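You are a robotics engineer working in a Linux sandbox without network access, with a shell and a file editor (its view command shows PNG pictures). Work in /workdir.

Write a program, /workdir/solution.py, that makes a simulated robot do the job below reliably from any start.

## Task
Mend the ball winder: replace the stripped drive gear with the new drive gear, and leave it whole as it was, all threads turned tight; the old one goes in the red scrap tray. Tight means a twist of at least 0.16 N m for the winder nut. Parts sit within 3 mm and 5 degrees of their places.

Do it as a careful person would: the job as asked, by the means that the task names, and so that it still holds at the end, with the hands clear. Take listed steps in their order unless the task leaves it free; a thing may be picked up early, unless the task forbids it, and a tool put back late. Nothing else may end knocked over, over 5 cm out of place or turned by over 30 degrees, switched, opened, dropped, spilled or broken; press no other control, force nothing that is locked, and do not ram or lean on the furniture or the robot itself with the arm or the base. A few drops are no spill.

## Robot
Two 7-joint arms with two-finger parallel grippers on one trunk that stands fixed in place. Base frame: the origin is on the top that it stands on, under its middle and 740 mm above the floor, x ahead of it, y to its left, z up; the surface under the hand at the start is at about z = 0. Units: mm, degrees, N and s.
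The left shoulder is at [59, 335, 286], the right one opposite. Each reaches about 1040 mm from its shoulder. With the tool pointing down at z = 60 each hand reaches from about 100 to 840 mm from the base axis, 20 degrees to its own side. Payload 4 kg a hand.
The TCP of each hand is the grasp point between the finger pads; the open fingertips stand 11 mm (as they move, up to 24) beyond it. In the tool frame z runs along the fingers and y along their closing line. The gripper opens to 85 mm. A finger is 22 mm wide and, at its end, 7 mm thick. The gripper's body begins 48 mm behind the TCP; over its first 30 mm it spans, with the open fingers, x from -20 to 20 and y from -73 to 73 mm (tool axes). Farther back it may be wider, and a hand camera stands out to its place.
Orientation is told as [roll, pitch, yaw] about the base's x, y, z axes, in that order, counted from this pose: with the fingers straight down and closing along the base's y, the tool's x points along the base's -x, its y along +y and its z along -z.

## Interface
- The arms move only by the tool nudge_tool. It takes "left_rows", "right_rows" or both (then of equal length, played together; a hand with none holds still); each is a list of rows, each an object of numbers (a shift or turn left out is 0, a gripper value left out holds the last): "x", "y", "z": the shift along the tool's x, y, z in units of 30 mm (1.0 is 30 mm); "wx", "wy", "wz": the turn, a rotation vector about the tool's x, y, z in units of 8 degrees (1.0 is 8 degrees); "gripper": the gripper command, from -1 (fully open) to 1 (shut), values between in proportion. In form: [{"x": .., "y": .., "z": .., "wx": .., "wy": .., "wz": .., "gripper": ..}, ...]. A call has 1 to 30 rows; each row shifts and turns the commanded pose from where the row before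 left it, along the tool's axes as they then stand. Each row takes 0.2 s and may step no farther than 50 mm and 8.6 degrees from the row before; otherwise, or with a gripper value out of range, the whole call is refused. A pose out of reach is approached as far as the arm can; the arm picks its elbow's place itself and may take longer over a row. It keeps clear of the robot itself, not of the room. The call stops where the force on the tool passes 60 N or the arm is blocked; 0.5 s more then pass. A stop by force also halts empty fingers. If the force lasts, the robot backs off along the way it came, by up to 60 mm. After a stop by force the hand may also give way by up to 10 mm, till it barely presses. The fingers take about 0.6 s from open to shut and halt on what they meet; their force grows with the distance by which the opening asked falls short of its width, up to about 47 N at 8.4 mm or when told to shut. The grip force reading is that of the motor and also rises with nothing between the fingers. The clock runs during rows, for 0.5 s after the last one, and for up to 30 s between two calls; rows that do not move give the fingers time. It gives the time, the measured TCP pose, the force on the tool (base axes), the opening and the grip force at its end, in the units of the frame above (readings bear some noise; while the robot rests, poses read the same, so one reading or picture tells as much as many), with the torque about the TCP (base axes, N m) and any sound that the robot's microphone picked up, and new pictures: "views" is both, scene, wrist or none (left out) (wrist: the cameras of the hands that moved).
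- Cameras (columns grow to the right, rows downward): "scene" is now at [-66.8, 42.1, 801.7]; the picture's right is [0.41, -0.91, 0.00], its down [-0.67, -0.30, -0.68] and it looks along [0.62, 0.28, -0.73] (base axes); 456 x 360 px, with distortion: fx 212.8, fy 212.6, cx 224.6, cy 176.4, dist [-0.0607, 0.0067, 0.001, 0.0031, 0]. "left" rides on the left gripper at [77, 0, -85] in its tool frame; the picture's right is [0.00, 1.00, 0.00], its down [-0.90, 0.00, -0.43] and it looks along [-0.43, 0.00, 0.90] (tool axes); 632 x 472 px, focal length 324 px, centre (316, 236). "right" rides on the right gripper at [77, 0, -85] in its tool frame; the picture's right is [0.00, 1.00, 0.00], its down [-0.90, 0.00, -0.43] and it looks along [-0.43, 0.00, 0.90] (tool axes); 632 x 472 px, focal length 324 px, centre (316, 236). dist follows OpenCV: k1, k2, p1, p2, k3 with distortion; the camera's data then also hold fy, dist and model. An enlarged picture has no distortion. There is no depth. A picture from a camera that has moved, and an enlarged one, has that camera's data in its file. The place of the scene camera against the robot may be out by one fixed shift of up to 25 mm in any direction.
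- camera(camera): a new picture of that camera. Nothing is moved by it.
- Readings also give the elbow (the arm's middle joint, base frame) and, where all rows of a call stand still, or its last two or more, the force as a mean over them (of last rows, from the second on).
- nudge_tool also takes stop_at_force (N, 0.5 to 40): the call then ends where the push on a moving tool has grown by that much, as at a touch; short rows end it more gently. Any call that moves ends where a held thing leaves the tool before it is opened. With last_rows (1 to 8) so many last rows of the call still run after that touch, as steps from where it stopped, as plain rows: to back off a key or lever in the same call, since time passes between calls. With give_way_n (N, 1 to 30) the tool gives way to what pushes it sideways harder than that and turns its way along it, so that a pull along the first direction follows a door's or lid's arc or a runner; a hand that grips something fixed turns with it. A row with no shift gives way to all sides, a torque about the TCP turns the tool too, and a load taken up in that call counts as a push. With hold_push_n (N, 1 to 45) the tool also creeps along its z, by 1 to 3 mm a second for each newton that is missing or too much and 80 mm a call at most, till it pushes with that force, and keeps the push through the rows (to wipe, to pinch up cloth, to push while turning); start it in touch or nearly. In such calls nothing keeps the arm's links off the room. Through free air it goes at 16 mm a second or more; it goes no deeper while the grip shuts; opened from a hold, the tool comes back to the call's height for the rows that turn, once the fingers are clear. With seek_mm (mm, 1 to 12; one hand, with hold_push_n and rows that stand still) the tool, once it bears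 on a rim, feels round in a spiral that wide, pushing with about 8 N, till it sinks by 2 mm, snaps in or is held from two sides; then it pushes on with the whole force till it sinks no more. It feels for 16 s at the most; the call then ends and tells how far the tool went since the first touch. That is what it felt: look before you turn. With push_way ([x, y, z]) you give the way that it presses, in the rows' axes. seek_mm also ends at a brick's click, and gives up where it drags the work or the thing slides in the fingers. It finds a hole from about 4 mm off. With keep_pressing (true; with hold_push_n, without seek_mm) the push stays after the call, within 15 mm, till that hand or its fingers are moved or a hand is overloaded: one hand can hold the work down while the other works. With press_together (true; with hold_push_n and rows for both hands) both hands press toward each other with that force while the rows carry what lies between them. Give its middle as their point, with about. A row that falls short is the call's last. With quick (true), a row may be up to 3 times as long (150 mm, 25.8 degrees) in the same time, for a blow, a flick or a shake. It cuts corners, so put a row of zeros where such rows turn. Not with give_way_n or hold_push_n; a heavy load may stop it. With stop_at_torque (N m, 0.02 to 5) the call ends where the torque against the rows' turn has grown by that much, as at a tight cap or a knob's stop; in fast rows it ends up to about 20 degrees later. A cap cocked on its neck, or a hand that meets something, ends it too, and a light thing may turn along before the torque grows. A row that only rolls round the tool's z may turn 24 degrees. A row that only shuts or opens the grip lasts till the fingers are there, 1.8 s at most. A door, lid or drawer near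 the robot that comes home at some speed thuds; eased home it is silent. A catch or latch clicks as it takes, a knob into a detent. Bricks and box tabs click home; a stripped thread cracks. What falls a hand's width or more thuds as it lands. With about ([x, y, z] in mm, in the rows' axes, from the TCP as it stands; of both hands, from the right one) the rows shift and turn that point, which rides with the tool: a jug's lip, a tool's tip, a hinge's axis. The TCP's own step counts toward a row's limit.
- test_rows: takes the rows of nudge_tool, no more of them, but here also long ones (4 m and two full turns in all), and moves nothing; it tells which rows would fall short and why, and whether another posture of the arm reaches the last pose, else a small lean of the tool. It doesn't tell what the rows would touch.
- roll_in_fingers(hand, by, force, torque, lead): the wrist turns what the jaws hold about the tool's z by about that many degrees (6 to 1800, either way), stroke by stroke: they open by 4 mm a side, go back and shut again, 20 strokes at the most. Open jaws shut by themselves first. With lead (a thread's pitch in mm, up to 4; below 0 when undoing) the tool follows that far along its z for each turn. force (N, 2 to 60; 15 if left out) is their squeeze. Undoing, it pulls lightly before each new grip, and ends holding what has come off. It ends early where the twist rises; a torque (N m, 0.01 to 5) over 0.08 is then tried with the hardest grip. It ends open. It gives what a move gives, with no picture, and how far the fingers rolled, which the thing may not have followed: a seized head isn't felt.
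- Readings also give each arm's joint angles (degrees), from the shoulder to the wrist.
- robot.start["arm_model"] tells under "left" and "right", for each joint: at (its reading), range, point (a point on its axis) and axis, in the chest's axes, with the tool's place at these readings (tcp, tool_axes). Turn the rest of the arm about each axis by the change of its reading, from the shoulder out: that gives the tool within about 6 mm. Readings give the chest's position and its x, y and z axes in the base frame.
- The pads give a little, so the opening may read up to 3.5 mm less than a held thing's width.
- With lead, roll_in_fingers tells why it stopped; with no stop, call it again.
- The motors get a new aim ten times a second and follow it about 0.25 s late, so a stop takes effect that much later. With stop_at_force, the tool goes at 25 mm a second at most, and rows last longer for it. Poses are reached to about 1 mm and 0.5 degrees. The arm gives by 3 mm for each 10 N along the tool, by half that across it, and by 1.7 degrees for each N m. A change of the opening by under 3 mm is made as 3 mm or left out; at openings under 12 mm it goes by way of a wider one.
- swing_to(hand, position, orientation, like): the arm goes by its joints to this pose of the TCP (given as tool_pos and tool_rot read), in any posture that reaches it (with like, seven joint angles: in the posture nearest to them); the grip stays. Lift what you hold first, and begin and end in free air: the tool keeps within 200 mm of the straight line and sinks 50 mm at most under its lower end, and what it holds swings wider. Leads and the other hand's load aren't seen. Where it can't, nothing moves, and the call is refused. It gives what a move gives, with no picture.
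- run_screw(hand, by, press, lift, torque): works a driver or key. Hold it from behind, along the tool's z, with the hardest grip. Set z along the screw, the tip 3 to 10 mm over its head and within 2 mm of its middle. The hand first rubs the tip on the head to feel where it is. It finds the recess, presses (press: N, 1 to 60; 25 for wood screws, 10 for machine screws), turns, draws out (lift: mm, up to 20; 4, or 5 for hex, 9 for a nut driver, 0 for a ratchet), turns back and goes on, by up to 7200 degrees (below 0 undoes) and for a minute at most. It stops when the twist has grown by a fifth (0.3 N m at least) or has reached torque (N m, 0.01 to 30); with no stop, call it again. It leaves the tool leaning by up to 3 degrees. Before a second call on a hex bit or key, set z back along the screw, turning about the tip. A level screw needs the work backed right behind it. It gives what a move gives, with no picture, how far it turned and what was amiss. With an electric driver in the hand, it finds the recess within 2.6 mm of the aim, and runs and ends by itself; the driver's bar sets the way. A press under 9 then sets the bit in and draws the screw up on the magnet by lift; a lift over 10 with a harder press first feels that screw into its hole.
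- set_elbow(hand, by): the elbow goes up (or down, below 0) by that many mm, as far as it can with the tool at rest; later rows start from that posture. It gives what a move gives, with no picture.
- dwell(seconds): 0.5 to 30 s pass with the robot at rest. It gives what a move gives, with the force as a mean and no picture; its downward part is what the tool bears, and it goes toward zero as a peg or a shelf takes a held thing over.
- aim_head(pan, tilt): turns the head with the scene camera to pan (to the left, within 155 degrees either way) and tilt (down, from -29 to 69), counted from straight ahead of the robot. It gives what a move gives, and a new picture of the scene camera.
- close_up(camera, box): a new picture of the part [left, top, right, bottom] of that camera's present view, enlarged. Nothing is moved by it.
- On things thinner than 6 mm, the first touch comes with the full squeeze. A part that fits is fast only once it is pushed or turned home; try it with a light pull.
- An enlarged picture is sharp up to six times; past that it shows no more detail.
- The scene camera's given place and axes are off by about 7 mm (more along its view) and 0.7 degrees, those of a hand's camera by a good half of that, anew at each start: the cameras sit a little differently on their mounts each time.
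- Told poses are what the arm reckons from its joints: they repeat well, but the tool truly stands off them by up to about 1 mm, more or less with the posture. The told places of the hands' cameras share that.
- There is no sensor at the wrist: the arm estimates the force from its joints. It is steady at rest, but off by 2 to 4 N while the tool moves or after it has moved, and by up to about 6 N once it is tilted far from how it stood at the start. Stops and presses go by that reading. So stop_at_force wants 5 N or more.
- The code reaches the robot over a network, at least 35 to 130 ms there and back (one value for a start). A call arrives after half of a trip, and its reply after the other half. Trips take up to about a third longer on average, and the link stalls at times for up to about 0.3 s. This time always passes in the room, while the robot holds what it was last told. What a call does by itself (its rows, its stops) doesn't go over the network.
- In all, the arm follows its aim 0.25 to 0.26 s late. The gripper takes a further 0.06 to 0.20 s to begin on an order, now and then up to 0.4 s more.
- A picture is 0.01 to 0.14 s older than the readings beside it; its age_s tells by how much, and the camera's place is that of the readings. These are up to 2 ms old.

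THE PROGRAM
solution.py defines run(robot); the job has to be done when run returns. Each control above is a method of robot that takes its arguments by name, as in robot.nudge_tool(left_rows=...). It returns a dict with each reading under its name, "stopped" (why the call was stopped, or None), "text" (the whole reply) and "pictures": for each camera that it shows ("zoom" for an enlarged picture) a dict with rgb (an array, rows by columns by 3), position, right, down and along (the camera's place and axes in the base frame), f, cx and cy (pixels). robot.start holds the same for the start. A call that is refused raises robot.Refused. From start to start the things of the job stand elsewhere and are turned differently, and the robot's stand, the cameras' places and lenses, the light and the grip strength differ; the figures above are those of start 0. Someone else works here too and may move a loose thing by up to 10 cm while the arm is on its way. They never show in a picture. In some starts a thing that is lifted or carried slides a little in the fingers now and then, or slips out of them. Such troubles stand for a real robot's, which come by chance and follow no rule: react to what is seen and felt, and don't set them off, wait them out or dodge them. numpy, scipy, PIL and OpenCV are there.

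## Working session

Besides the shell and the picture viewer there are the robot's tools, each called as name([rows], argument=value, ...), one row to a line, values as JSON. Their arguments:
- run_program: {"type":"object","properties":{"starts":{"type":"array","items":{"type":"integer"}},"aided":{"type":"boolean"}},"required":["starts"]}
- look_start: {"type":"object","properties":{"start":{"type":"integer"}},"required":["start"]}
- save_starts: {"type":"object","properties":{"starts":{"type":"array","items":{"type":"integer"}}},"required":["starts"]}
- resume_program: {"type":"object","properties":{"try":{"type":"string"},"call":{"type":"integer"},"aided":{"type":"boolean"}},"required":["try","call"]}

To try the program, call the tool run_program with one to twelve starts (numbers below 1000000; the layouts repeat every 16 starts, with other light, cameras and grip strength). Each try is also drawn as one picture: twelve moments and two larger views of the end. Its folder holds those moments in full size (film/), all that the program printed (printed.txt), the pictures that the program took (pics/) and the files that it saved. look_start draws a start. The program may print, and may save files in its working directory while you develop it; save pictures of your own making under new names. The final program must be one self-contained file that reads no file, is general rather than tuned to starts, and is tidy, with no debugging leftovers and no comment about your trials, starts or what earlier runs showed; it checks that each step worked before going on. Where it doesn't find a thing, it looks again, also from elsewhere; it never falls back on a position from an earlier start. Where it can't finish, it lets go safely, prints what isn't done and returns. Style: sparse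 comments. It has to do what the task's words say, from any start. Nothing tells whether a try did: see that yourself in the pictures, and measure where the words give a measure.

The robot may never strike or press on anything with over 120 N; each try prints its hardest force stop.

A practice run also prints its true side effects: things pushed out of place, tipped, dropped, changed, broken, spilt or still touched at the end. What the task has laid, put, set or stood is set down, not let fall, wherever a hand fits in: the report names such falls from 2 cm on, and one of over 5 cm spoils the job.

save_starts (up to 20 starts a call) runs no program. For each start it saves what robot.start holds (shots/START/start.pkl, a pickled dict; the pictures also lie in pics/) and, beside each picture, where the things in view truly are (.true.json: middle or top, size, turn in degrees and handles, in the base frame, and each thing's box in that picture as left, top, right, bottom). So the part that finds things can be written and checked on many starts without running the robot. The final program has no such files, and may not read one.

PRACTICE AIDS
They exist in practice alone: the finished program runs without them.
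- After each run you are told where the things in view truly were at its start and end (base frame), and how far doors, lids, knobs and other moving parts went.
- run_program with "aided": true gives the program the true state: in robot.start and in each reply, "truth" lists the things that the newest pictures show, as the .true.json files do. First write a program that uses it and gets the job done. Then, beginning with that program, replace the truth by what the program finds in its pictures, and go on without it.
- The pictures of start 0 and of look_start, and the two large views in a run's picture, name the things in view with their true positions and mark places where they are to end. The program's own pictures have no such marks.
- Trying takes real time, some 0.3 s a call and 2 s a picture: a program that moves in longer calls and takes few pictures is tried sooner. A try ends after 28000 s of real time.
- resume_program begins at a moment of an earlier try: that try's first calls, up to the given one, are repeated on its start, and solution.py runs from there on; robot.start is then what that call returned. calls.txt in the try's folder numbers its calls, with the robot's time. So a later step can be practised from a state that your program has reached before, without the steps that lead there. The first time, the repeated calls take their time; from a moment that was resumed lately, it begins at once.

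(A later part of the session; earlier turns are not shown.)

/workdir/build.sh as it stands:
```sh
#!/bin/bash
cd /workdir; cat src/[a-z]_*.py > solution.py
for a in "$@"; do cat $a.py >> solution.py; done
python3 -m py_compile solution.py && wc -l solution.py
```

```bash
cd /workdir && cat dbg.py drop.py rep.sh mkdrop.sh dev.py; ./build.sh
```

```text
# ======== debug hooks
import pickle as _pk, time as _tm, traceback as _tb, os as _os
np.set_printoptions(precision=2,suppress=True,linewidth=220)
_S=dict(n=0,job=None,views=None,t0=_tm.process_time())
def _W(T):
    b=_S['job'].bench
    return twist_of(inv(b.home)@T) if b.home is not None else twist_of(T)
def _log(*a): print('%6.1f'%_S['job'].arm.reply['time'],*a,flush=True)
def _flush():
    if _S['views'] is None: return
    views,n,tool,width=_S['views']; _S['views']=None; b=_S['job'].bench; ims=[]
    sol=np.concatenate([hand_solids(width)[:-1]@inv(tool)]+[p.shape.solids@inv(p.T) for p in b.others()])
    cols=[(0,255,0),(255,0,255),(0,0,255),(255,255,0),(255,0,0),(255,128,0),(0,128,255),(0,0,255),(255,255,255)]
    for v in views:
        im=v.rgb.astype(np.uint8)[:,:,::-1].copy()
        for c,p in zip(cols,b.parts):
            if p.T is None: continue
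            for q in outline(p.shape,p.T,v,sol,6)[1]: cv2.circle(im,(int(q[0]*8),int(q[1]*8)),4,c,-1,cv2.LINE_AA,3)
        cv2.putText(im,'L%d'%n,(3,14),0,.5,(0,255,255)); ims.append(im)
    cv2.imwrite('L%03d.jpg'%n,np.hstack(ims))
def _wrap(cls,name,after=None,before=None):
    f=getattr(cls,name)
    def g(self,*a,**k):
        if before: before(self,*a,**k)
        r=f(self,*a,**k)
        if after: after(self,r,*a,**k)
        return r
    setattr(cls,name,g)
_wrap(Job,'__init__',after=lambda s,r,*a:_S.update(job=s))
def _look(s,views,*a):
    _S['n']+=1; _S['views']=(views,_S['n'],s.arm.pose,s.arm.width)
    _pk.dump(dict(views=[dict(rgb=v.rgb.astype(np.uint8),f=v.f,cx=v.centre[0]+.5,cy=v.centre[1]+.5,camera=v.camera) for v in views],reply={k:v for k,v in s.arm.reply.items() if k!='pictures'},
        parts={p.name:(p.T,p.mounted,p.seat) for p in s.parts},home=s.home,correction=s.correction,light=(s.light.mat,s.light.doubt),held=s.held and s.held.name,grip=s.grip),open('L%03d.pkl'%_S['n'],'wb'))
    _log('LOOK L%d'%_S['n'],_W(s.arm.pose)[:3],'roll %.0f'%s.arm.roll(s.arm.pose),'slack %.0f'%s.arm.slack(s.arm.pose),'cpu %.1f'%(_tm.process_time()-_S['t0']))
_wrap(Bench,'look',after=_look,before=lambda s,*a:_flush())
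_wrap(Arm,'send',before=lambda s,*a,**k:_flush())
def _take(s,reply):
    if reply.get('stopped') or 'short' in reply['text'] or reply.get('sound'):
        print('%6.1f'%reply['time'],'   STOP',str(reply['stopped'])[:90],reply.get('sound',''),'F',reply['left_ft_force'],'g',reply['left_grip_width'],reply.get('fingers rolled',''),[l for l in reply['text'].split('\n') if 'short' in l])
_wrap(Arm,'take',before=_take)
_wrap(Job,'wrench',after=lambda s,r:_log('   wrench',r,repr(s.arm.reply['text'][:420])))
def _truth(p):
    t=_S['job'].arm.reply.get('truth'); t=t['things'] if isinstance(t,dict) else t
    for x in t or []:
        if x['name'].endswith(p.name) and 'centre' in x and p.T is not None:
            sk=p.shape.skin[:,:3]; c=carry(p.T,(sk.min(0)+sk.max(0))/2)
            return 'ERR %s yaw %.1f tilt %s'%(_S['job'].bench.home[:3,:3].T@(c-x['centre']),wrap(yaw_of(p.T)+180-x['yaw'],p.period),x['tilt'])
    return ''
def _conv(s,r,part,found,views):
    _log('   conv',part.name,r,'score %.2f seen %.0f'%(found.score,found.seen),'paint %.2f share %.2f'%paint_match(part.shape,found.T,views[0],s.blockers(part),s.light),_W(found.T))
_wrap(Bench,'convinces',after=_conv)
_wrap(Bench,'measure',after=lambda s,r,p,*a,**k:_log('   measure',p.name,r,_W(p.T),_truth(p)))
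_wrap(Bench,'search',after=lambda s,r,p,*a:_log('   search',p.name,r,_truth(p)))
_wrap(Bench,'locate',after=lambda s,r,p,*a:_log('   locate',p.name,r,p.T is not None and _W(p.T),'mounted',p.mounted,_truth(p)))
_wrap(Bench,'leads',after=lambda s,r,p,*a:_log('   leads',p.name,[carry(inv(s.home),x) for x in r]))
_fit=fit
def fit(*a,**k):
    r=_fit(*a,**k); _S['best']=max(_S.get('best',0),r.score); _S['last']=r; return r
_wrap(Bench,'track_winder',after=lambda s,r,*a:_log('   winder','%.2f %.0f'%(_S['last'].score,_S['last'].seen),_W(s.base.T)))
_wrap(Bench,'track_held',before=lambda s,*a:_S.update(g=s.grip,best=0),after=lambda s,r,*a:_log('   held',s.held.name,r,'%.2f'%_S['best'],'change',twist_of(s.grip@inv(_S['g']))[3:],(s.grip-_S['g'])[:3,3],_truth(s.held)))
_wrap(Bench,'calibrate',after=lambda s,r,*a:_log('   calibrate',r,twist_of(s.correction),twist_of(s.home)))
_wrap(Bench,'find_winder',before=lambda s,*a:_S.update(best=0),after=lambda s,r,*a:_log('   find_winder',r,'%.2f'%_S['best']))
_wrap(Bench,'sample_mat',after=lambda s,r,*a:_log('   mat',s.light.mat))
_wrap(Bench,'mat_is_free',after=lambda s,r,*a:r or _log('   mat NOT free'))
_ag=agreement
def agreement(*a):
    r=_ag(*a); _S.setdefault('ag',[]).append(r); return r
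_wrap(Bench,'square_up',before=lambda s,*a:_S.update(ag=[]),after=lambda s,r,*a:_log('   square',(np.array(_S['ag'])*100).astype(int)))
_wrap(Job,'plan',after=lambda s,r,p,*a:_log('   plan',p.name,'lean %.0f w %.0f'%(180-tilt_of(r[0].T),r[0].width),'slants %.0f %.0f'%(180-tilt_of(p.T@r[0].T),180-tilt_of(r[1]@r[0].T)),'rolls %.0f %.0f'%(s.arm.roll(p.T@r[0].T),s.arm.roll(r[1]@r[0].T)),'end',_W(r[1])))
_wrap(Job,'lower',after=lambda s,r,*a,**k:_log('   lower gap %.1f'%r,'F',s.arm.reply['left_ft_force'],'lateral',(inv(a[0])@s.arm.pose@s.bench.grip)[:2,3]))
_wrap(Job,'over_nut',after=lambda s,r:_log('   nut height %.2f'%r[0]))
for _n in ('pick','park','install','discard','recover','find','take_off','put_on','examine'):
    _wrap(Job,_n,before=lambda s,p,*a,_n=_n:_log(_n.upper(),p.name))
_wrap(Job,'spin_nut',before=lambda s,t,n:_log('SPIN',n),after=lambda s,r,t,n:_log('   spun dz %.1f'%(s.arm.pose[2,3]-30-t[2,3])))
_wrap(Job,'release',before=lambda s:_log('   release width',s.arm.reply['left_grip_width']))
def _moved(s,r,goal,step=35.0,**k):
    if k: e=twist_of(inv(goal)@s.pose); _log('      moved',r,'to z %.1f'%_W(goal)[2],'err',s.pose[:3,3]-goal[:3,3],'%.2f'%np.linalg.norm(e[3:]),'F',s.reply['left_ft_force'])
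_wrap(Arm,'move',after=_moved)
_run=run
def run(robot):
    try: _run(robot)
    except Exception: _tb.print_exc(file=__import__('sys').stdout)
    _flush()

# ======== practice only: let go of a part on the way, to exercise the recovery
_D=dict(armed=False,rng=None,k=0)
def _arm_drop(s,part,*a):
    if _D['rng'] is None: _D['rng']=np.random.default_rng(int(abs(s.robot.start['left_tool_pos'][0])*10)+SEED)
    _D['k']+=1; _D['armed']=_D['k'] in WHICH
_wrap(Job,'bring',before=_arm_drop)
_follow=Arm.follow
def _dropping(self,poses,**k):
    b=_S['job'].bench
    if _D['armed'] and self.holding and not k and np.linalg.norm((poses[-1]-self.pose)[:2,3])>40:
        _D['armed']=False
        cut=int(_D['rng'].integers(0,len(poses)))
        rows=[dict(zip(('x','y','z','wx','wy','wz'),map(float,twist_of(inv(A)@B)/[30,30,30,8,8,8]))) for A,B in zip([self.pose]+poses,poses[:cut+3])]
        rows[cut].update(jaw_command(self.width+12))
        self.holding=False
        self.send(rows)
        _log('#### DROPPED',b.held.name,'row %d of %d'%(cut,len(poses)),_W(poses[cut]@b.grip))
        raise Slipped('it slipped out of the fingers')
    return _follow(self,poses,**k)
Arm.follow=_dropping
#!/bin/bash
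for d in runs/$1_*; do echo "== $d"; grep -h "trying\|STOP\|NOT free\|False\|DROPPED\|locate\|Stopped\|Traceback\|Error\|spun\|nut height\|mended\|leads" $d/printed.txt | cut -c1-210; awk '/INSTALL/{n=$3" "$4} /lower gap/{ if ($4>1.6) print "   miss",n,$0}' $d/printed.txt | cut -c1-140; done
#!/bin/bash
cd /workdir; ./build.sh dbg; sed "s/SEED/$1/; s/WHICH/$2/" drop.py >> solution.py; python3 -m py_compile solution.py
import sys, pickle, json, glob, os, time
for f in sorted(glob.glob('/workdir/src/[a-z]_*.py')): exec(compile(open(f).read(),f,'exec'))
np.set_printoptions(precision=2,suppress=True,linewidth=200)
WT=upright((693.0,452.55,11),45)
def Wp(u,v,z,yaw=0): return WT@upright((u,v,z-11),yaw)
def inW(T):
    t=inv(WT)@T; return np.r_[t[:3,3]+[0,0,11],turn_of(t[:3,:3])]
def cam_of(pc): return pose(pc['position'],np.c_[pc['right'],pc['down'],pc['along']])
def load(f,X=np.eye(4)):
    pc=pickle.load(open('/workdir/runs/'+f.replace('/','_start0/')+'.pkl','rb'))
    v=View(pc,cam_of(pc)@X); v.tool=pose(pc['tool_p'],pc['tool_R']); v.width=pc.get('width',85.3); v.truth=pc.get('truth'); v.name=f
    return v
def draw(view,items,solids=np.zeros((0,18,4)),k=2,box=None):
    im=view.rgb.astype(np.uint8)[:,:,::-1]
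    x0,y0,x1,y1=box or (0,0,*view.size)
    im=cv2.resize(im[y0:y1,x0:x1],None,fx=k,fy=k,interpolation=cv2.INTER_CUBIC)
    allsol=np.concatenate([solids]+[s.solids@inv(T) for s,T in items])
    cols=[(0,255,0),(255,0,255),(0,255,255),(255,255,0),(0,0,255),(255,128,0),(128,255,128),(255,255,255)]
    for i,(s,T) in enumerate(items):
        if not len(s.edges): continue
        _,px,_,_=outline(s,T,view,allsol,pitch=max(1.5,5/k))
        for p in px:
            q=((p-[x0,y0]+.5)*k-.5)
            cv2.circle(im,(int(round(q[0]*8)),int(round(q[1]*8))),5,cols[i%8],-1,cv2.LINE_AA,3)
    cv2.putText(im,getattr(view,'name',''),(3,12),0,.45,(0,255,255))
    return im
def sheet(ims,cols,out='/tmp/m.png'):
    h=max(i.shape[0] for i in ims); w=max(i.shape[1] for i in ims)
    M=np.zeros((h*((len(ims)+cols-1)//cols),w*cols,3),np.uint8)
    for k,i in enumerate(ims): M[k//cols*h:k//cols*h+i.shape[0],k%cols*w:k%cols*w+i.shape[1]]=i
    cv2.imwrite(out,M)
NONE=np.zeros((0,18,4))

class FakeRobot:
    def __init__(s,start=0): s.start=pickle.load(open('/workdir/shots/%d/start.pkl'%start,'rb'))
def restore(run,n,start=0):
    d=pickle.load(open(glob.glob('/workdir/runs/%03d_*/L%03d.pkl'%(run,n))[0] if isinstance(run,int) else '/workdir/runs/%s/L%03d.pkl'%(run,n),'rb'))
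    j=Job(FakeRobot(start)); b=j.bench; j.arm.take(d['reply'])
    for p in b.parts: p.T,p.mounted,p.seat=d['parts'][p.name]
    b.home,b.correction,b.light=d['home'],d['correction'],Light(*d['light'])
    b.held=next((p for p in b.parts if p.name==d['held']),None); b.grip=d['grip']
    for p in b.parts:
        if p.T is not None: p.T=twist(twist_of(p.T))
    if b.grip is not None: b.grip=twist(twist_of(b.grip))
    views=[View(v,v['camera'],hand_solids(j.arm.width)[:-1]@inv(j.arm.pose)) for v in d['views']]
    j.W=lambda T:twist_of(inv(b.home)@T)
    return j,b,views
1635 solution.py
```

run_program(starts=[16,22,24,27])

```text
start 16: the program ran to its end; ended at 603 s after 328 calls; force stops 0; side effects: none; picture: runs/025_start16/film.png
truly, at the start (base frame, mm): new drive gear middle [892.0, 602.0, 34.0], turned 140.0 degrees; winder bridge middle [693.0, 453.0, 57.0], turned -135.0 degrees; winder crank middle [656.0, 415.0, 88.0], turned -135.0 degrees; winder bobbin middle [742.0, 502.0, 103.0], turned -135.0 degrees; winder nut middle [672.0, 431.0, 86.0], turned -135.0 degrees; stripped drive gear middle [672.0, 431.0, 54.0], turned -135.0 degrees; red scrap tray top [488.0, 247.0, 15.0], turned 45.0 degrees; scrap tray middle [488.0, 247.0, 22.0], turned -135.0 degrees; winder board middle [651.0, 495.0, 11.0], turned -135.0 degrees; ball winder base middle [693.0, 453.0, 70.0], turned -135.0 degrees
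truly, at the end (base frame, mm): new drive gear middle [672.0, 431.0, 54.0], turned 134.0 degrees; winder bridge middle [693.0, 453.0, 57.0], turned -135.0 degrees; winder crank middle [656.0, 415.0, 88.0], turned -136.0 degrees; winder bobbin middle [743.0, 502.0, 103.0], turned -135.0 degrees; winder nut middle [672.0, 431.0, 86.0], turned -61.0 degrees; stripped drive gear middle [488.0, 247.0, 38.0], turned -135.0 degrees; red scrap tray top [488.0, 247.0, 15.0], turned 45.0 degrees; scrap tray middle [488.0, 247.0, 22.0], turned -135.0 degrees; yellow baby jumper middle [681.0, 84.0, 29.0], its own corners (two of the hem, then the upper outer ends) [[702.0, 163.0, 6.0], [649.0, -41.0, 9.0], [738.0, 69.0, 8.0], [731.0, 74.0, 5.0]], the middle of its top edge [747.0, 98.0, 19.0], 21% lying open; finishing basket middle [672.0, 71.0, 40.0], turned -135.0 degrees; ball winder base middle [693.0, 452.0, 70.0], turned -135.0 degrees; winder board middle [650.0, 495.0, 11.0], turned -135.0 degrees
The winder is mended.

start 22: the program ran to its end; ended at 585 s after 320 calls; force stops 0; side effects: none; picture: runs/025_start22/film.png
truly, at the start (base frame, mm): new drive gear middle [909.0, 629.0, 34.0], turned 101.0 degrees; winder bridge middle [693.0, 453.0, 57.0], turned -135.0 degrees; winder crank middle [656.0, 415.0, 88.0], turned -135.0 degrees; winder bobbin middle [742.0, 502.0, 103.0], turned -135.0 degrees; winder nut middle [672.0, 431.0, 86.0], turned -135.0 degrees; stripped drive gear middle [672.0, 431.0, 54.0], turned -135.0 degrees; red scrap tray top [488.0, 247.0, 15.0], turned 45.0 degrees; scrap tray middle [488.0, 247.0, 22.0], turned -135.0 degrees; winder board middle [651.0, 495.0, 11.0], turned -135.0 degrees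; ball winder base middle [693.0, 453.0, 70.0], turned -135.0 degrees
truly, at the end (base frame, mm): new drive gear middle [672.0, 431.0, 54.0], turned 135.0 degrees; winder bridge middle [693.0, 452.0, 57.0], turned -135.0 degrees; winder crank middle [656.0, 415.0, 88.0], turned -135.0 degrees; winder bobbin middle [742.0, 502.0, 103.0], turned -135.0 degrees; winder nut middle [672.0, 431.0, 86.0], turned 177.0 degrees; stripped drive gear middle [489.0, 247.0, 38.0], turned -135.0 degrees; red scrap tray top [488.0, 248.0, 15.0], turned 45.0 degrees; scrap tray middle [488.0, 248.0, 22.0], turned -135.0 degrees; yellow baby jumper middle [681.0, 84.0, 29.0], its own corners (two of the hem, then the upper outer ends) [[702.0, 163.0, 6.0], [649.0, -41.0, 9.0], [738.0, 69.0, 8.0], [731.0, 74.0, 5.0]], the middle of its top edge [747.0, 98.0, 19.0], 21% lying open; finishing basket middle [672.0, 71.0, 40.0], turned -135.0 degrees; ball winder base middle [693.0, 452.0, 70.0], turned -135.0 degrees; winder board middle [651.0, 495.0, 11.0], turned -135.0 degrees
The winder is mended.

start 24: the program ran to its end; ended at 544 s after 308 calls; force stops 0; side effects: none; picture: runs/025_start24/film.png
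truly, at the start (base frame, mm): new drive gear middle [824.0, 706.0, 34.0], turned -66.0 degrees; winder bridge middle [693.0, 453.0, 57.0], turned -135.0 degrees; winder crank middle [656.0, 415.0, 88.0], turned -135.0 degrees; winder bobbin middle [742.0, 502.0, 103.0], turned -135.0 degrees; winder nut middle [672.0, 431.0, 86.0], turned -135.0 degrees; stripped drive gear middle [672.0, 431.0, 54.0], turned -135.0 degrees; red scrap tray top [488.0, 247.0, 15.0], turned 45.0 degrees; winder board middle [651.0, 495.0, 11.0], turned -135.0 degrees; ball winder base middle [693.0, 453.0, 70.0], turned -135.0 degrees; scrap tray middle [488.0, 247.0, 22.0], turned -135.0 degrees
truly, at the end (base frame, mm): new drive gear middle [672.0, 432.0, 54.0], turned -44.0 degrees; winder bridge middle [693.0, 453.0, 57.0], turned -135.0 degrees; winder crank middle [656.0, 416.0, 88.0], turned -135.0 degrees; winder bobbin middle [743.0, 502.0, 103.0], turned -135.0 degrees; winder nut middle [672.0, 432.0, 86.0], turned 179.0 degrees; stripped drive gear middle [488.0, 247.0, 38.0], turned -135.0 degrees; red scrap tray top [488.0, 247.0, 15.0], turned 45.0 degrees; scrap tray middle [488.0, 247.0, 22.0], turned -135.0 degrees; yellow baby jumper middle [681.0, 84.0, 29.0], its own corners (two of the hem, then the upper outer ends) [[702.0, 163.0, 6.0], [649.0, -41.0, 9.0], [738.0, 69.0, 8.0], [731.0, 74.0, 5.0]], the middle of its top edge [747.0, 98.0, 19.0], 21% lying open; finishing basket middle [672.0, 71.0, 40.0], turned -135.0 degrees; ball winder base middle [693.0, 453.0, 70.0], turned -135.0 degrees; winder board middle [651.0, 495.0, 11.0], turned -135.0 degrees
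The winder is mended.

start 27: the program ran to its end; ended at 673 s after 378 calls; force stops 0; side effects: none; picture: runs/025_start27/film.png
truly, at the start (base frame, mm): new drive gear middle [840.0, 711.0, 34.0], turned 95.0 degrees; winder bridge middle [693.0, 453.0, 57.0], turned -135.0 degrees; winder crank middle [656.0, 415.0, 88.0], turned -135.0 degrees; winder bobbin middle [742.0, 502.0, 103.0], turned -135.0 degrees; winder nut middle [672.0, 431.0, 86.0], turned -135.0 degrees; stripped drive gear middle [672.0, 431.0, 54.0], turned -135.0 degrees; red scrap tray top [488.0, 247.0, 15.0], turned 45.0 degrees; winder board middle [651.0, 495.0, 11.0], turned -135.0 degrees; ball winder base middle [693.0, 453.0, 70.0], turned -135.0 degrees; scrap tray middle [488.0, 247.0, 22.0], turned -135.0 degrees
truly, at the end (base frame, mm): new drive gear middle [672.0, 431.0, 54.0], turned 45.0 degrees; winder bridge middle [693.0, 453.0, 57.0], turned -135.0 degrees; winder crank middle [656.0, 415.0, 88.0], turned -135.0 degrees; winder bobbin middle [743.0, 502.0, 103.0], turned -135.0 degrees; stripped drive gear middle [489.0, 247.0, 38.0], turned -135.0 degrees; red scrap tray top [488.0, 247.0, 15.0], turned 45.0 degrees; scrap tray middle [488.0, 247.0, 22.0], turned -135.0 degrees; yellow baby jumper middle [681.0, 84.0, 29.0], its own corners (two of the hem, then the upper outer ends) [[702.0, 163.0, 6.0], [649.0, -41.0, 9.0], [738.0, 69.0, 8.0], [731.0, 74.0, 5.0]], the middle of its top edge [747.0, 98.0, 19.0], 21% lying open; finishing basket middle [672.0, 71.0, 40.0], turned -135.0 degrees; ball winder base middle [693.0, 452.0, 70.0], turned -135.0 degrees; winder board middle [651.0, 495.0, 11.0], turned -135.0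 degrees
bridge: it slipped out of the fingers; trying again
The winder is mended.
```

View /workdir/runs/025_start27/film.png

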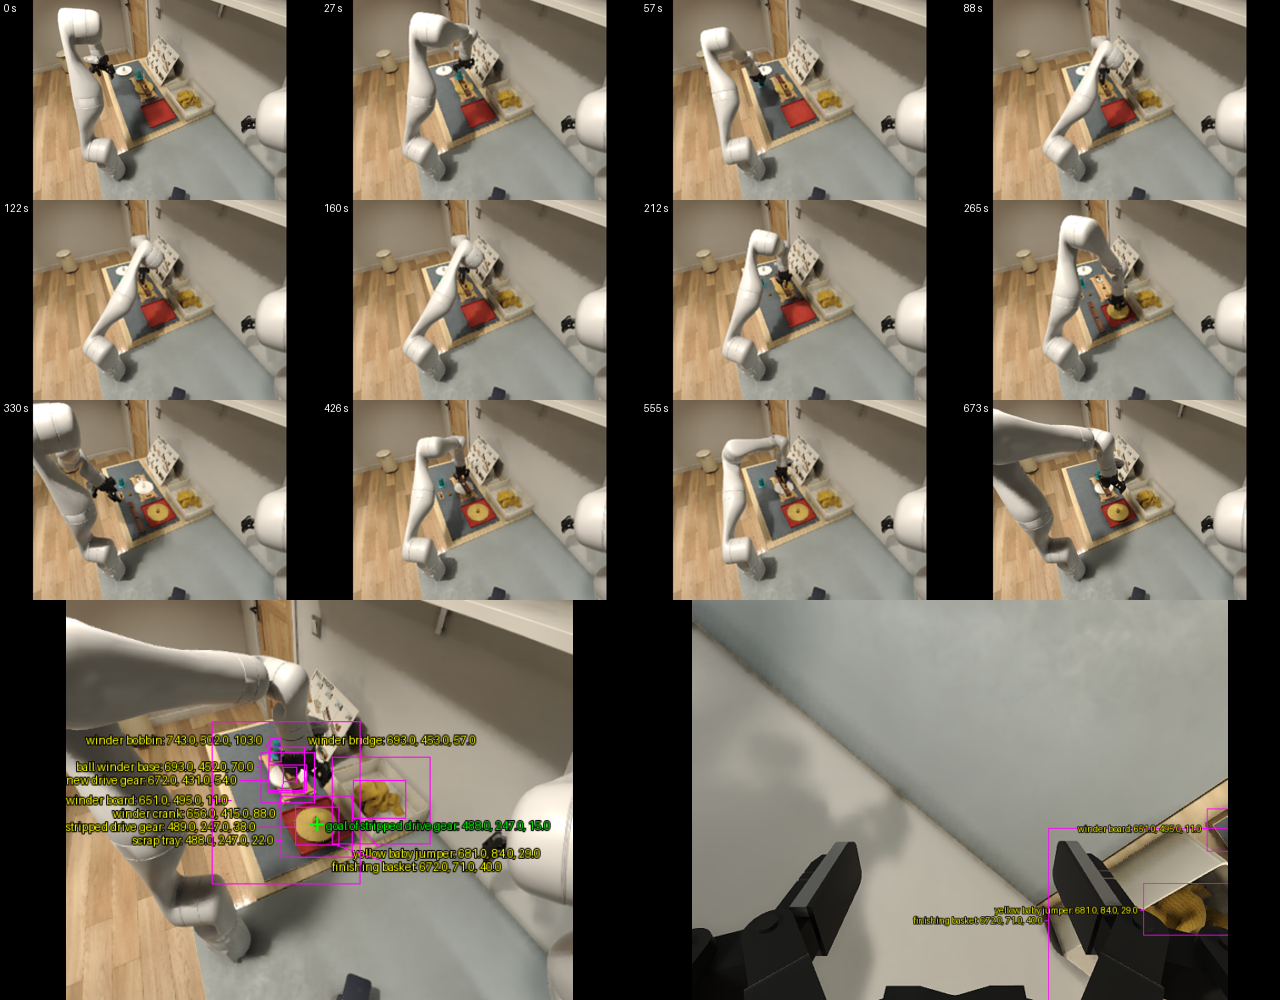

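```bash
cd /workdir && cp solution.py solution_025.py && ls runs/025_start27 runs/025_start27/film && tail -30 runs/025_start27/calls.txt | cut -c1-250; ./rep.sh 024 | cut -c1-200 | head -150
```

```text
runs/025_start27:
calls.txt
film
film.png
pics
printed.txt
solution.py

runs/025_start27/film:
00_0s.png
01_27s.png
02_57s.png
03_88s.png
04_122s.png
05_160s.png
06_212s.png
07_265s.png
08_330s.png
09_426s.png
10_555s.png
11_673s.png
349 638.8 s camera
350 638.9 s close_up
351 640.9 s nudge_tool
352 642.1 s nudge_tool
353 643.2 s dwell
354 643.3 s camera
355 643.5 s close_up
356 645.8 s nudge_tool
357 646.8 s nudge_tool
358 648.3 s nudge_tool
359 649.5 s nudge_tool
360 652.6 s nudge_tool
361 653.7 s dwell
362 653.8 s camera
363 653.9 s close_up
364 655.0 s nudge_tool
365 655.8 s nudge_tool
366 657.4 s nudge_tool
367 660.0 s nudge_tool
368 661.7 s nudge_tool
369 663.3 s nudge_tool
370 664.4 s dwell
371 664.6 s camera
372 664.7 s close_up
373 668.0 s nudge_tool
374 669.2 s nudge_tool
375 670.4 s dwell
376 670.5 s camera
377 671.4 s nudge_tool
378 673.0 s nudge_tool
== runs/024_start1
  52.6 #### DROPPED bobbin row 1 of 13 [ 70.74  -0.08 115.14  -0.11  -0.11  -0.  ]
bobbin: it slipped out of the fingers; trying again
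  69.0    locate bobbin True [69.59 -0.11 54.42  0.04  0.03 -0.23] mounted True ERR [-0.44 -0.61 -0.62] yaw -0.3 tilt 0
  92.5    STOP stopped in row 13 (left hand): the held thing left the tool; the commanded pose is now the  F [-1.5, 1.0, 3.3] g 0.0  []
bobbin: it slipped out of the fingers; trying again
 109.8    locate bobbin True [ 99.98 140.46   0.22   0.05  -0.03 -88.47] mounted False ERR [-0.41 -0.76 -0.83] yaw -0.5 tilt 0
 139.1    nut height -0.12
 251.7    spun dz 7.7
 253.6    nut height 6.14
 268.2 #### DROPPED nut row 9 of 12 [-40.   120.    28.95   0.    -0.     0.  ]
nut: it slipped out of the fingers; trying again
 285.5    locate nut True [-39.75 117.54   0.75   0.69  -0.66 -44.96] mounted False ERR [-0.23  0.41 -0.3 ] yaw 45.0 tilt 0
 324.4 #### DROPPED crank row 4 of 15 [-21.59  54.2   78.81  -0.32  -1.38  -0.06]
crank: it slipped out of the fingers; trying again
 341.6    locate crank True [-22.21  51.16  30.23  -0.33   0.36  -1.02] mounted False ERR [-0.23 -0.34 -0.18] yaw -0.1 tilt 0
 397.6    STOP stopped in row 11 (left hand): the held thing left the tool; the commanded pose is now the  F [1.8, -0.3, -0.5] g 0.0  []
bridge: it slipped out of the fingers; trying again
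 415.3    locate bridge True [ 0.37  0.16 39.96 -0.24  0.03 -0.04] mounted True ERR [-0.38 -0.25 -0.59] yaw -0.1 tilt 0
 455.6 #### DROPPED bridge row 11 of 20 [-161.83   97.09   55.77    0.16   -0.17    0.  ]
bridge: it slipped out of the fingers; trying again
 474.8    locate bridge True [-159.86  106.94   18.37  -26.57   -2.45   -4.87] mounted False ERR [-0.15 -0.3   0.19] yaw -0.2 tilt 27
 533.8 #### DROPPED stripped drive gear row 0 of 18 [-29.33  -0.29 107.37   0.08  -0.05   0.18]
stripped drive gear: it slipped out of the fingers; trying again
 551.0    locate stripped drive gear True [-29.75  -0.17  20.69  -0.01   0.16 -48.27] mounted True ERR [-0.04  0.1   0.14] yaw 41.7 tilt 0
 604.4 #### DROPPED new drive gear row 16 of 23 [ 12.82  31.34 123.96  -0.01   0.01 -85.98]
new drive gear: it slipped out of the fingers; trying again
 621.7    locate new drive gear True [  1.72  41.39  45.31 -38.16  -6.22 -46.87] mounted False ERR [-0.29  0.04 -0.  ] yaw -38.9 tilt 38
 714.9 #### DROPPED bridge row 12 of 20 [-72.34  43.32  83.68  -0.     0.05  -0.08]
bridge: it slipped out of the fingers; trying again
 732.5    locate bridge True [-76.69  45.26  29.01  -0.52  -0.72  -0.97] mounted False ERR [-0.41  0.38 -0.53] yaw -0.0 tilt 1
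 805.5 #### DROPPED crank row 9 of 13 [-28.11   8.83  98.91   0.     0.02  -0.56]
crank: it slipped out of the fingers; trying again
 823.5    locate crank True [ -5.21  92.87  22.44 127.35  -6.34 -18.54] mounted False ERR [-0.75  0.03 -0.51] yaw -0.3 tilt 126
 934.7 #### DROPPED nut row 3 of 12 [-37.34  88.21  44.92   0.01  -0.02 -89.95]
nut: it slipped out of the fingers; trying again
 951.9    locate nut True [-36.52  91.21   0.57   0.75   0.01 -44.15] mounted False ERR [-0.48  0.2  -0.48] yaw 2.8 tilt 0
 984.6    nut height 6.49
1078.3    spun dz -6.1
1080.3    nut height 1.09
1098.8    STOP the twist at the wrist rose to the torque asked for  F [0.3, -0.1, 0.6] g 41.0 31.0 []
1098.8    wrench False 'time: 1098.8\nleft_tool_pos: [672.1, 431.5, 106.7]\nleft_tool_rot: [-0.2, -0.5, -127.4]\nleft_ft_force: [0.3, -0.1, 0.6]\nleft_mean force: [0.41, 0.04, 0.43]\nleft_ft_torque: [
1110.2    STOP the twist at the wrist rose to the torque asked for  F [0.4, 1.2, -0.8] g 41.0 0.0 []
1113.7    nut height 0.87
1133.3 #### DROPPED bobbin row 9 of 12 [ 70.63  -0.09 124.47  -0.01   0.01 -90.08]
bobbin: it slipped out of the fingers; trying again
1150.0    locate bobbin False [ 70.6   -0.18  95.26   0.1   -0.04 -90.23] mounted False ERR [ -6.67 139.31 116.22] yaw 5.7 tilt 109
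1160.5    search bobbin False ERR [ -6.67 139.31 116.22] yaw 5.7 tilt 109
1160.5    leads bobbin [array([  78., -126.,   30.])]
1167.4    STOP None  F [0.4, 1.4, -0.5] g 85.1  ['left hand out of reach, approached as far as the arm can: row 4 (row 4: joint 4 at its end (1 is at the shoulder); short by 2.0 mm and 4.0 degrees)']
1172.4    locate bobbin True [ 112.13 -132.85   28.04   49.65  -97.49  -21.07] mounted False ERR [ 0.05 -0.41 -0.36] yaw -1.6 tilt 109
bobbin: there is no way to take the bobbin; trying again
1194.5    STOP None  F [0.2, 0.4, -1.4] g 85.1  ['left hand out of reach, approached as far as the arm can: row 4 (row 4: joint 4 at its end (1 is at the shoulder); short by 2.0 mm and 4.0 degrees)']
1199.5    locate bobbin True [ 112.11 -132.77   28.08   64.86  -89.85  -32.82] mounted False ERR [ 0.04 -0.38 -0.32] yaw 7.2 tilt 109
bobbin: there is no way to take the bobbin; trying again
1220.2    STOP None  F [0.1, 0.5, 0.7] g 85.1  ['left hand out of reach, approached as far as the arm can: row 3 (row 3: joint 4 at its end (1 is at the shoulder); short by 1.0 mm and 3.0 degrees)']
1225.1    locate bobbin True [ 112.01 -132.9    27.67   51.77  -96.59  -22.61] mounted False ERR [-0.05 -0.5  -0.76] yaw -0.2 tilt 109
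bobbin: there is no way to take the bobbin; trying again
1247.2    STOP None  F [0.1, 0.9, 0.1] g 85.1  ['left hand out of reach, approached as far as the arm can: row 4 (row 4: joint 4 at its end (1 is at the shoulder); short by 2.0 mm and 4.0 degrees)']
1252.1    locate bobbin True [ 112.06 -132.84   28.73   49.15  -97.69  -20.62] mounted False ERR [-0.   -0.44  0.33] yaw -1.9 tilt 109
bobbin: there is no way to take the bobbin; trying again
1274.9    STOP None  F [1.5, 0.8, 0.0] g 85.1  ['left hand out of reach, approached as far as the arm can: row 4 (row 4: joint 4 at its end (1 is at the shoulder); short by 2.0 mm and 4.0 degrees)']
1279.8    locate bobbin True [ 111.96 -132.96   28.68  107.84  -52.57  -68.62] mounted False ERR [-0.11 -0.58  0.31] yaw 26.4 tilt 109
bobbin: there is no way to take the bobbin; trying again
1301.7    STOP None  F [0.3, -0.6, 1.1] g 85.1  ['left hand out of reach, approached as far as the arm can: row 3 (row 3: joint 4 at its end (1 is at the shoulder); short by 2.0 mm and 4.0 degrees)']
1306.8    locate bobbin True [ 111.98 -133.07   28.7    50.24  -97.3   -21.52] mounted False ERR [-0.08 -0.62  0.26] yaw -1.3 tilt 109
bobbin: there is no way to take the bobbin; trying again
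1327.7    STOP None  F [0.6, 0.8, 0.5] g 85.1  ['left hand out of reach, approached as far as the arm can: row 3 (row 3: joint 4 at its end (1 is at the shoulder); short by 2.0 mm and 4.0 degrees)']
1332.8    locate bobbin True [ 112.1  -133.     28.14   51.07  -96.89  -22.17] mounted False ERR [ 0.02 -0.56 -0.27] yaw -0.6 tilt 109
bobbin: there is no way to take the bobbin; trying again
1354.1    STOP None  F [0.4, 0.3, -0.3] g 85.1  ['left hand out of reach, approached as far as the arm can: row 4 (row 4: joint 4 at its end (1 is at the shoulder); short by 2.0 mm and 4.0 degrees)']
1359.2    locate bobbin True [ 112.04 -132.69   28.03   45.29  -99.33  -17.61] mounted False ERR [-0.02 -0.3  -0.4 ] yaw -5.0 tilt 109
bobbin: there is no way to take the bobbin; trying again
1381.3    STOP None  F [-0.6, 0.2, -0.3] g 85.1  ['left hand out of reach, approached as far as the arm can: row 4 (row 4: joint 4 at its end (1 is at the shoulder); short by 2.0 mm and 4.0 degrees)']
1386.2    locate bobbin True [ 112.06 -132.81   28.25  118.42  -37.79  -78.22] mounted False ERR [-0.01 -0.38 -0.15] yaw 33.9 tilt 109
bobbin: there is no way to take the bobbin; trying again
Stopped: the bobbin could not be moved to its place. Not done: fit the bobbin; check the tray.
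   miss bridge   775.1    lower gap 2.8 F [-3.1, -0.8, 3.8] lateral [ 0.6  -0.18]
== runs/024_start2
  52.7 #### DROPPED bobbin row 11 of 13 [100.   150.    35.28   0.     0.    -0.  ]
bobbin: it slipped out of the fingers; trying again
  68.7    locate bobbin True [ 98.62 153.52  -0.23   0.04  -0.08 -84.98] mounted False ERR [ 0.1   0.11 -0.51] yaw -0.0 tilt 0
  98.0    nut height 0.22
 215.2    spun dz 7.6
 217.0    nut height 6.08
 230.9 #### DROPPED nut row 10 of 12 [-40.   120.    29.64   0.    -0.    -0.  ]
nut: it slipped out of the fingers; trying again
 247.5    locate nut True [-40.95 119.92   0.29   0.16   0.24 -38.98] mounted False ERR [-0.1  -0.25  0.01] yaw 4.0 tilt 0
 286.4 #### DROPPED crank row 3 of 15 [-24.22  34.99  83.47  -0.41  -1.47   0.1 ]
crank: it slipped out of the fingers; trying again
 303.6    locate crank True [  4.6   91.37  22.74 141.94 -23.32 -31.77] mounted False ERR [-0.01  0.56  0.11] yaw 0.4 tilt 139
 345.1    conv crank False score 0.36 seen 479 paint 0.45 share 1.00 [  -2.27  200.28   14.16  106.01   28.24 -107.53]
 345.1    measure crank False [   0.41  201.92   15.86  110.34   29.5  -110.39] ERR [20.64 13.03 29.1 ] yaw -123.8 tilt 151
 360.9    locate crank True [-14.51 193.08  17.79 161.33  43.8  -41.21] mounted False ERR [-0.49  0.22 -0.57] yaw 0.2 tilt 151
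 444.1 #### DROPPED bridge row 18 of 20 [-250.    150.     27.22   -0.      0.     -0.  ]
bridge: it slipped out of the fingers; trying again
 460.9    locate bridge True [-250.04  150.4    -0.02   -0.4    -0.1     0.03] mounted False ERR [0.09 0.68 0.2 ] yaw 0.0 tilt 0
 517.5 #### DROPPED stripped drive gear row 5 of 18 [-107.58    0.01   88.8    -0.02    0.02    0.15]
stripped drive gear: it slipped out of the fingers; trying again
 534.2    locate stripped drive gear True [-121.94   51.13   29.91  -21.38  -11.84  -50.71] mounted False ERR [-0.34  0.33  0.2 ] yaw 43.9 tilt 24
 583.0 #### DROPPED new drive gear row 16 of 24 [  9.37  35.37 131.45  -0.01   0.   -87.19]
new drive gear: it slipped out of the fingers; trying again
 599.9    locate new drive gear True [-36.16  39.77  47.5  -34.5  -23.68 -47.44] mounted False ERR [0.01 0.15 0.19] yaw -37.3 tilt 41
 685.5 #### DROPPED bridge row 6 of 20 [-169.55  101.65   46.6    -0.01    0.08   -0.04]
bridge: it slipped out of the fingers; trying again
 702.5    locate bridge True [-177.78  110.97   19.22  -31.36   -3.08   -1.48] mounted False ERR [-0.04 -0.34  0.56] yaw 0.4 tilt 32
 790.7 #### DROPPED crank row 0 of 15 [ -4.24 198.85  15.65  -0.01   0.05  30.44]
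crank: it slipped out of the fingers; trying again
 808.0    locate crank True [ -3.67 199.1   -0.05   0.25   0.07  30.22] mounted False ERR [-0.16 -0.09  0.17] yaw 0.2 tilt 0
 864.5 #### DROPPED nut row 1 of 12 [-38.39 119.96  24.28   0.     0.01   0.  ]
nut: it slipped out of the fingers; trying again
 881.1    locate nut True [-39.86 121.55   0.11   1.12   0.4  -45.08] mounted False ERR [ 0.26  0.55 -0.18] yaw -37.1 tilt 0
 913.0    nut height 6.55
1010.1    spun dz -6.3
1011.9    nut height 0.76
1030.4    STOP the twist at the wrist rose to the torque asked for  F [-2.7, 0.1, 1.2] g 42.5 27.0 []
1030.4    wrench False 'time: 1030.4\nleft_tool_pos: [672.3, 430.7, 106.4]\nleft_tool_rot: [-0.2, -0.2, -113.3]\nleft_ft_force: [-2.7, 0.1, 1.2]\nleft_mean force: [-2.69, 0.29, 1.36]\nleft_ft_torque: 
1041.8    STOP the twist at the wrist rose to the torque asked for  F [-1.7, -0.5, -1.1] g 41.2 1.0 []
1045.2    nut height 0.77
1062.4 #### DROPPED bobbin row 3 of 12 [ 86.96  83.66  62.28   0.02  -0.03 -89.83]
bobbin: it slipped out of the fingers; trying again
1078.6    locate bobbin True [87.24 85.72 12.98 -5.27 -1.09 -5.68] mounted False ERR [-0.47 -4.83  4.53] yaw -7.6 tilt 17
1093.9    conv bobbin False score 0.28 seen 1061 paint 0.89 share 1.00 [86.99 84.43 10.35 -6.06 -0.33 -3.6 ]
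1093.9    measure bobbin False [87.24 85.72 12.98 -5.27 -1.09 -5.68] ERR [-0.47 -4.83  4.53] yaw -7.6 tilt 17
1110.7    locate bobbin False [87.24 85.72 12.98 -5.27 -1.09 -5.68] mounted False ERR [-0.47 -4.83  4.53] yaw -7.6 tilt 17
1122.2    search bobbin False ERR [-0.47 -4.83  4.53] yaw -7.6 tilt 17
1122.2    leads bobbin [array([72., 84., 48.])]
1136.6    locate bobbin False [87.24 85.72 12.98 -5.27 -1.09 -5.68] mounted False ERR [-0.47 -4.83  4.53] yaw -7.6 tilt 17
1147.3    search bobbin False ERR [-0.47 -4.83  4.53] yaw -7.6 tilt 17
1147.3    leads bobbin [array([84., 96., 42.])]
1161.3    locate bobbin True [ 87.99  83.61  11.84 -16.75 -12.83  -3.59] mounted False ERR [-7.04  0.56  1.04] yaw -3.7 tilt 17
1173.9    conv bobbin False score 0.31 seen 1001 paint 0.88 share 1.00 [ 87.37  84.    10.34 -17.97  -6.4   39.32]
1173.9    measure bobbin False [ 87.99  83.61  11.84 -16.75 -12.83  -3.59] ERR [-7.04  0.56  1.04] yaw -3.7 tilt 17
1181.5    STOP None  F [-3.0, 1.0, 1.8] g 85.2  ['left hand out of reach, approached as far as the arm can: row 5 (row 5: joint 7 at its end (1 is at the shoulder); short by 6.0 mm and 7.0 degrees)']
1186.0    locate bobbin True [ 87.12  83.4    9.97 -13.52 -13.27 -87.43] mounted False ERR [-0.12  0.42  0.02] yaw -0.1 tilt 17
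The winder is mended.
   miss bridge   747.1    lower gap 3.9 F [-3.3, 1.5, 7.7] lateral [ 0.77 -0.05]
   miss bridge   752.7    lower gap 4.1 F [-3.0, 1.3, 5.5] lateral [-0.35 -0.2 ]
   miss bridge   758.2    lower gap 3.9 F [-3.1, -0.5, 5.8] lateral [ 0.37 -0.35]
   miss bridge   763.2    lower gap 4.0 F [-2.7, 1.4, 4.7] lateral [ 0.27 -0.56]
== runs/024_start4
  54.6 #### DROPPED bobbin row 5 of 13 [83.1  66.68 79.83  0.02 -0.01  0.03]
bobbin: it slipped out of the fingers; trying again
  71.1    locate bobbin True [ 96.94  92.2   36.84 -92.49 -59.44 -41.91] mounted False ERR [-0.18 -0.27  0.08] yaw 35.0 tilt 106
 113.2    nut height 0.16
 226.2    spun dz 8.4
 228.2    nut height 6.10
 241.0 #### DROPPED nut row 2 of 12 [-31.58  16.07  95.33   0.04   0.32   0.18]
nut: it slipped out of the fingers; trying again
 257.7    locate nut True [-79.4   73.85   0.61   0.16   0.01 -37.76] mounted False ERR [ 0.12 -0.49 -0.21] yaw -5.9 tilt 0
```

```bash
cd /workdir && awk '$1>930' runs/024_start4/printed.txt | grep -v "moved\|winder " | cut -c1-190 | awk 'NR<=110'
```

```text
bobbin: it slipped out of the fingers; trying again
nut: it slipped out of the fingers; trying again
nut: there is no way to take the nut; trying again
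crank: it slipped out of the fingers; trying again
bridge: it slipped out of the fingers; trying again
stripped drive gear: it slipped out of the fingers; trying again
new drive gear: it slipped out of the fingers; trying again
bridge: it slipped out of the fingers; trying again
bridge: the bridge does not go onto the winder; trying again
crank: it slipped out of the fingers; trying again
nut: it slipped out of the fingers; trying again
 931.6 LOOK L96 [-35.43  88.56 277.52] roll 0 slack 164 cpu 144.3
 931.6    search nut False ERR [-7.77  4.78 -0.56] yaw 0.2 tilt 90
 931.6    leads nut [array([-162., -138.,    6.])]
 931.6 EXAMINE nut
 936.0 LOOK L97 [-187.6  -102.99  232.42] roll -0 slack 175 cpu 145.5
 941.8 LOOK L98 [-161.78  -42.89  213.92] roll 137 slack 226 cpu 145.6
 947.0 LOOK L99 [-297.61 -139.08  283.82] roll 65 slack 184 cpu 145.8
 947.0    locate nut False [ -34.01  125.53   13.75   98.9    57.01 -110.36] mounted False ERR [-7.77  4.78 -0.56] yaw 0.2 tilt 90
 953.6 LOOK L100 [-258.19   98.24  278.82] roll -0 slack 311 cpu 148.7
 953.6    search nut False ERR [-7.77  4.78 -0.56] yaw 0.2 tilt 90
 953.6    leads nut [array([-54., 108.,  54.])]
 953.6 EXAMINE nut
 957.4 LOOK L101 [-91.66 127.32 232.22] roll -0 slack 245 cpu 149.7
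 962.5 LOOK L102 [-53.58 202.29 214.62] roll 108 slack 210 cpu 149.9
 967.8 LOOK L103 [-174.69   99.35  196.22] roll 36 slack 383 cpu 150.0
 967.8    locate nut True [-35.25 120.87  18.    91.39  93.72 -22.52] mounted False ERR [-1.31  0.14 -1.05] yaw 35.4 tilt 90
 967.8 PICK nut
 967.8    plan nut lean 105 w 28 slants 25 15 rolls -35 -4 end [-46.5  123.75  13.62  45.    77.94  -0.  ]
 977.5 LOOK L104 [-30.05 115.94  74.52] roll -35 slack 50 cpu 153.9
 977.5    conv nut False score 0.18 seen 371 paint 0.53 share 1.00 [-36.31 120.54  18.78  91.03  94.86 -20.08]
 977.5    measure nut False [-35.25 120.87  18.    91.39  93.72 -22.52] ERR [-1.31  0.14 -1.05] yaw 35.4 tilt 90
 977.5 FIND nut
 977.5 EXAMINE nut
 982.6 LOOK L105 [-72.52 134.23 232.82] roll 0 slack 234 cpu 154.1
 988.0 LOOK L106 [-32.17 210.05 213.72] roll 107 slack 191 cpu 154.3
 993.2 LOOK L107 [-153.85  107.95  196.12] roll 34 slack 377 cpu 154.4
 993.2    locate nut False [-35.25 120.87  18.    91.39  93.72 -22.52] mounted False ERR [-1.31  0.14 -1.05] yaw 35.4 tilt 90
 999.7 LOOK L108 [-35.08  88.91 278.12] roll -0 slack 165 cpu 157.5
 999.7    search nut False ERR [-1.31  0.14 -1.05] yaw 35.4 tilt 90
 999.7    leads nut [array([-30., 108.,  36.])]
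 999.7 EXAMINE nut
1002.8 LOOK L109 [-68.47 127.38 232.72] roll -0 slack 228 cpu 158.5
1008.2 LOOK L110 [-29.75 202.56 213.52] roll 108 slack 188 cpu 158.6
1013.6 LOOK L111 [-165.02  107.78  185.12] roll 35 slack 415 cpu 158.8
1013.6    locate nut False [-35.25 120.87  18.    91.39  93.72 -22.52] mounted False ERR [-1.31  0.14 -1.05] yaw 35.4 tilt 90
1020.4 LOOK L112 [-259.61   98.24  277.62] roll -0 slack 313 cpu 161.8
1020.4    search nut False ERR [-1.31  0.14 -1.05] yaw 35.4 tilt 90
1020.4    leads nut [array([-54., 108.,  54.])]
1020.4 EXAMINE nut
1024.2 LOOK L113 [-91.24 127.33 232.72] roll 0 slack 246 cpu 162.9
1029.7 LOOK L114 [-53.3  202.58 214.02] roll 108 slack 208 cpu 163.1
1034.9 LOOK L115 [-175.4    99.77  196.42] roll 36 slack 384 cpu 163.2
1034.9    locate nut True [-35.65 120.73  18.45  91.55  94.16 -21.84] mounted False ERR [-1.67  0.06 -0.66] yaw 35.7 tilt 90
1034.9    plan nut lean 122 w 28 slants 9 32 rolls -35 -4 end [-46.5  123.75  13.62  45.    77.94  -0.  ]
1045.3 LOOK L116 [-33.38 120.53  75.92] roll -35 slack 123 cpu 167.1
1045.3    conv nut False score 0.24 seen 374 paint 0.50 share 1.00 [-37.99 121.82  18.52  93.1   93.38 -25.2 ]
1045.3    measure nut False [-35.65 120.73  18.45  91.55  94.16 -21.84] ERR [-1.67  0.06 -0.66] yaw 35.7 tilt 90
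1045.3 FIND nut
1045.3 EXAMINE nut
1050.0 LOOK L117 [-71.88 133.59 232.82] roll -0 slack 233 cpu 167.3
1055.2 LOOK L118 [-32.88 210.47 214.22] roll 107 slack 193 cpu 167.4
1060.4 LOOK L119 [-154.06  108.16  196.32] roll 34 slack 379 cpu 167.6
1060.4    locate nut False [-35.65 120.73  18.45  91.55  94.16 -21.84] mounted False ERR [-1.67  0.06 -0.66] yaw 35.7 tilt 90
1066.6 LOOK L120 [-34.8   89.48 278.52] roll 0 slack 164 cpu 170.4
1066.6    search nut False ERR [-1.67  0.06 -0.66] yaw 35.7 tilt 90
1066.6    leads nut [array([-162., -138.,   12.])]
1066.6 EXAMINE nut
1070.8 LOOK L121 [-188.23 -103.34  231.92] roll -0 slack 176 cpu 171.4
1077.3 LOOK L122 [-161.85  -43.81  213.32] roll 138 slack 226 cpu 171.6
1083.5 LOOK L123 [-297.68 -137.6   284.62] roll 65 slack 187 cpu 171.7
1083.5    locate nut False [-35.65 120.73  18.45  91.55  94.16 -21.84] mounted False ERR [-1.67  0.06 -0.66] yaw 35.7 tilt 90
1090.4 LOOK L124 [-259.68   98.31  277.32] roll 0 slack 313 cpu 174.9
1090.4    search nut False ERR [-1.67  0.06 -0.66] yaw 35.7 tilt 90
1090.4    leads nut [array([-48., 114.,  42.])]
1090.4 EXAMINE nut
1094.2 LOOK L125 [-85.74 133.42 231.22] roll -0 slack 243 cpu 175.9
1099.4 LOOK L126 [-47.58 208.46 214.32] roll 108 slack 205 cpu 176.0
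1104.6 LOOK L127 [-169.75  106.29  197.32] roll 35 slack 385 cpu 176.2
1104.6    locate nut False [-35.65 120.73  18.45  91.55  94.16 -21.84] mounted False ERR [-1.67  0.06 -0.66] yaw 35.7 tilt 90
1111.7 LOOK L128 [166.22  94.39 271.02] roll 0 slack 39 cpu 179.2
1111.7    search nut False ERR [-1.67  0.06 -0.66] yaw 35.7 tilt 90
1111.7    leads nut [array([ 216., -126.,    6.])]
1111.7 EXAMINE nut
1115.6 LOOK L129 [146.25 -80.45 219.22] roll -0 slack 33 cpu 180.2
1117.2    STOP None  F [0.1, -0.2, 0.6] g 85.1  ['left hand out of reach, approached as far as the arm can: row 3 (row 3: joint 4 at its end (1 is at the shoulder); short by 2.0 mm and 4.0 d
1118.3 LOOK L130 [139.43 -66.75 214.92] roll 15 slack 3 cpu 180.3
1121.8 LOOK L131 [  80.03 -126.71  267.52] roll 39 slack 73 cpu 180.5
1121.8    locate nut True [ 229.79 -108.95    8.64   86.21   41.88  -40.27] mounted False ERR [ 261.27 -231.88   -6.09] yaw -41.5 tilt 90
nut: there is no way to take the nut; trying again
1121.8 RECOVER nut
1121.8    release width 85.1
1127.7 FIND nut
1127.7 EXAMINE nut
1130.6 LOOK L132 [160.66 -72.5  219.52] roll -0 slack 25 cpu 183.9
1133.0    STOP None  F [-2.7, 0.1, 1.4] g 85.1  ['left hand out of reach, approached as far as the arm can: row 3 (row 3: joint 4 at its end (1 is at the shoulder); short by 5.0 mm and 7.0 d
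1134.1 LOOK L133 [153.35 -60.85 216.02] roll 12 slack 3 cpu 184.0
1138.3 LOOK L134 [  94.43 -116.35  184.32] roll 37 slack 96 cpu 184.2
1138.3    locate nut True [ 227.15 -108.87    9.93   85.5    37.86  -37.29] mounted False ERR [ 258.66 -231.8    -4.55] yaw -43.9 tilt 90
1138.3 PICK nut
nut: there is no way to take the nut; trying again
1138.3 RECOVER nut
1138.3    release width 85.1
1143.7 FIND nut
1143.7 EXAMINE nut
1147.0 LOOK L135 [157.33 -72.72 219.62] roll -0 slack 28 cpu 187.0
1148.8    STOP None  F [-1.4, 0.1, 1.1] g 85.1  ['left hand out of reach, approached as far as the arm can: row 3 (row 3: joint 4 at its end (1 is at the shoulder); short by 4.0 mm and 6.0 d
1149.9 LOOK L136 [151.16 -60.64 215.42] roll 12 slack 3 cpu 187.1
1153.4 LOOK L137 [  91.53 -116.57  185.32] roll 38 slack 95 cpu 187.3
1153.4    locate nut False [ 227.15 -108.87    9.93   85.5    37.86  -37.29] mounted False ERR [ 258.66 -231.8    -4.55] yaw -43.9 tilt 90
```

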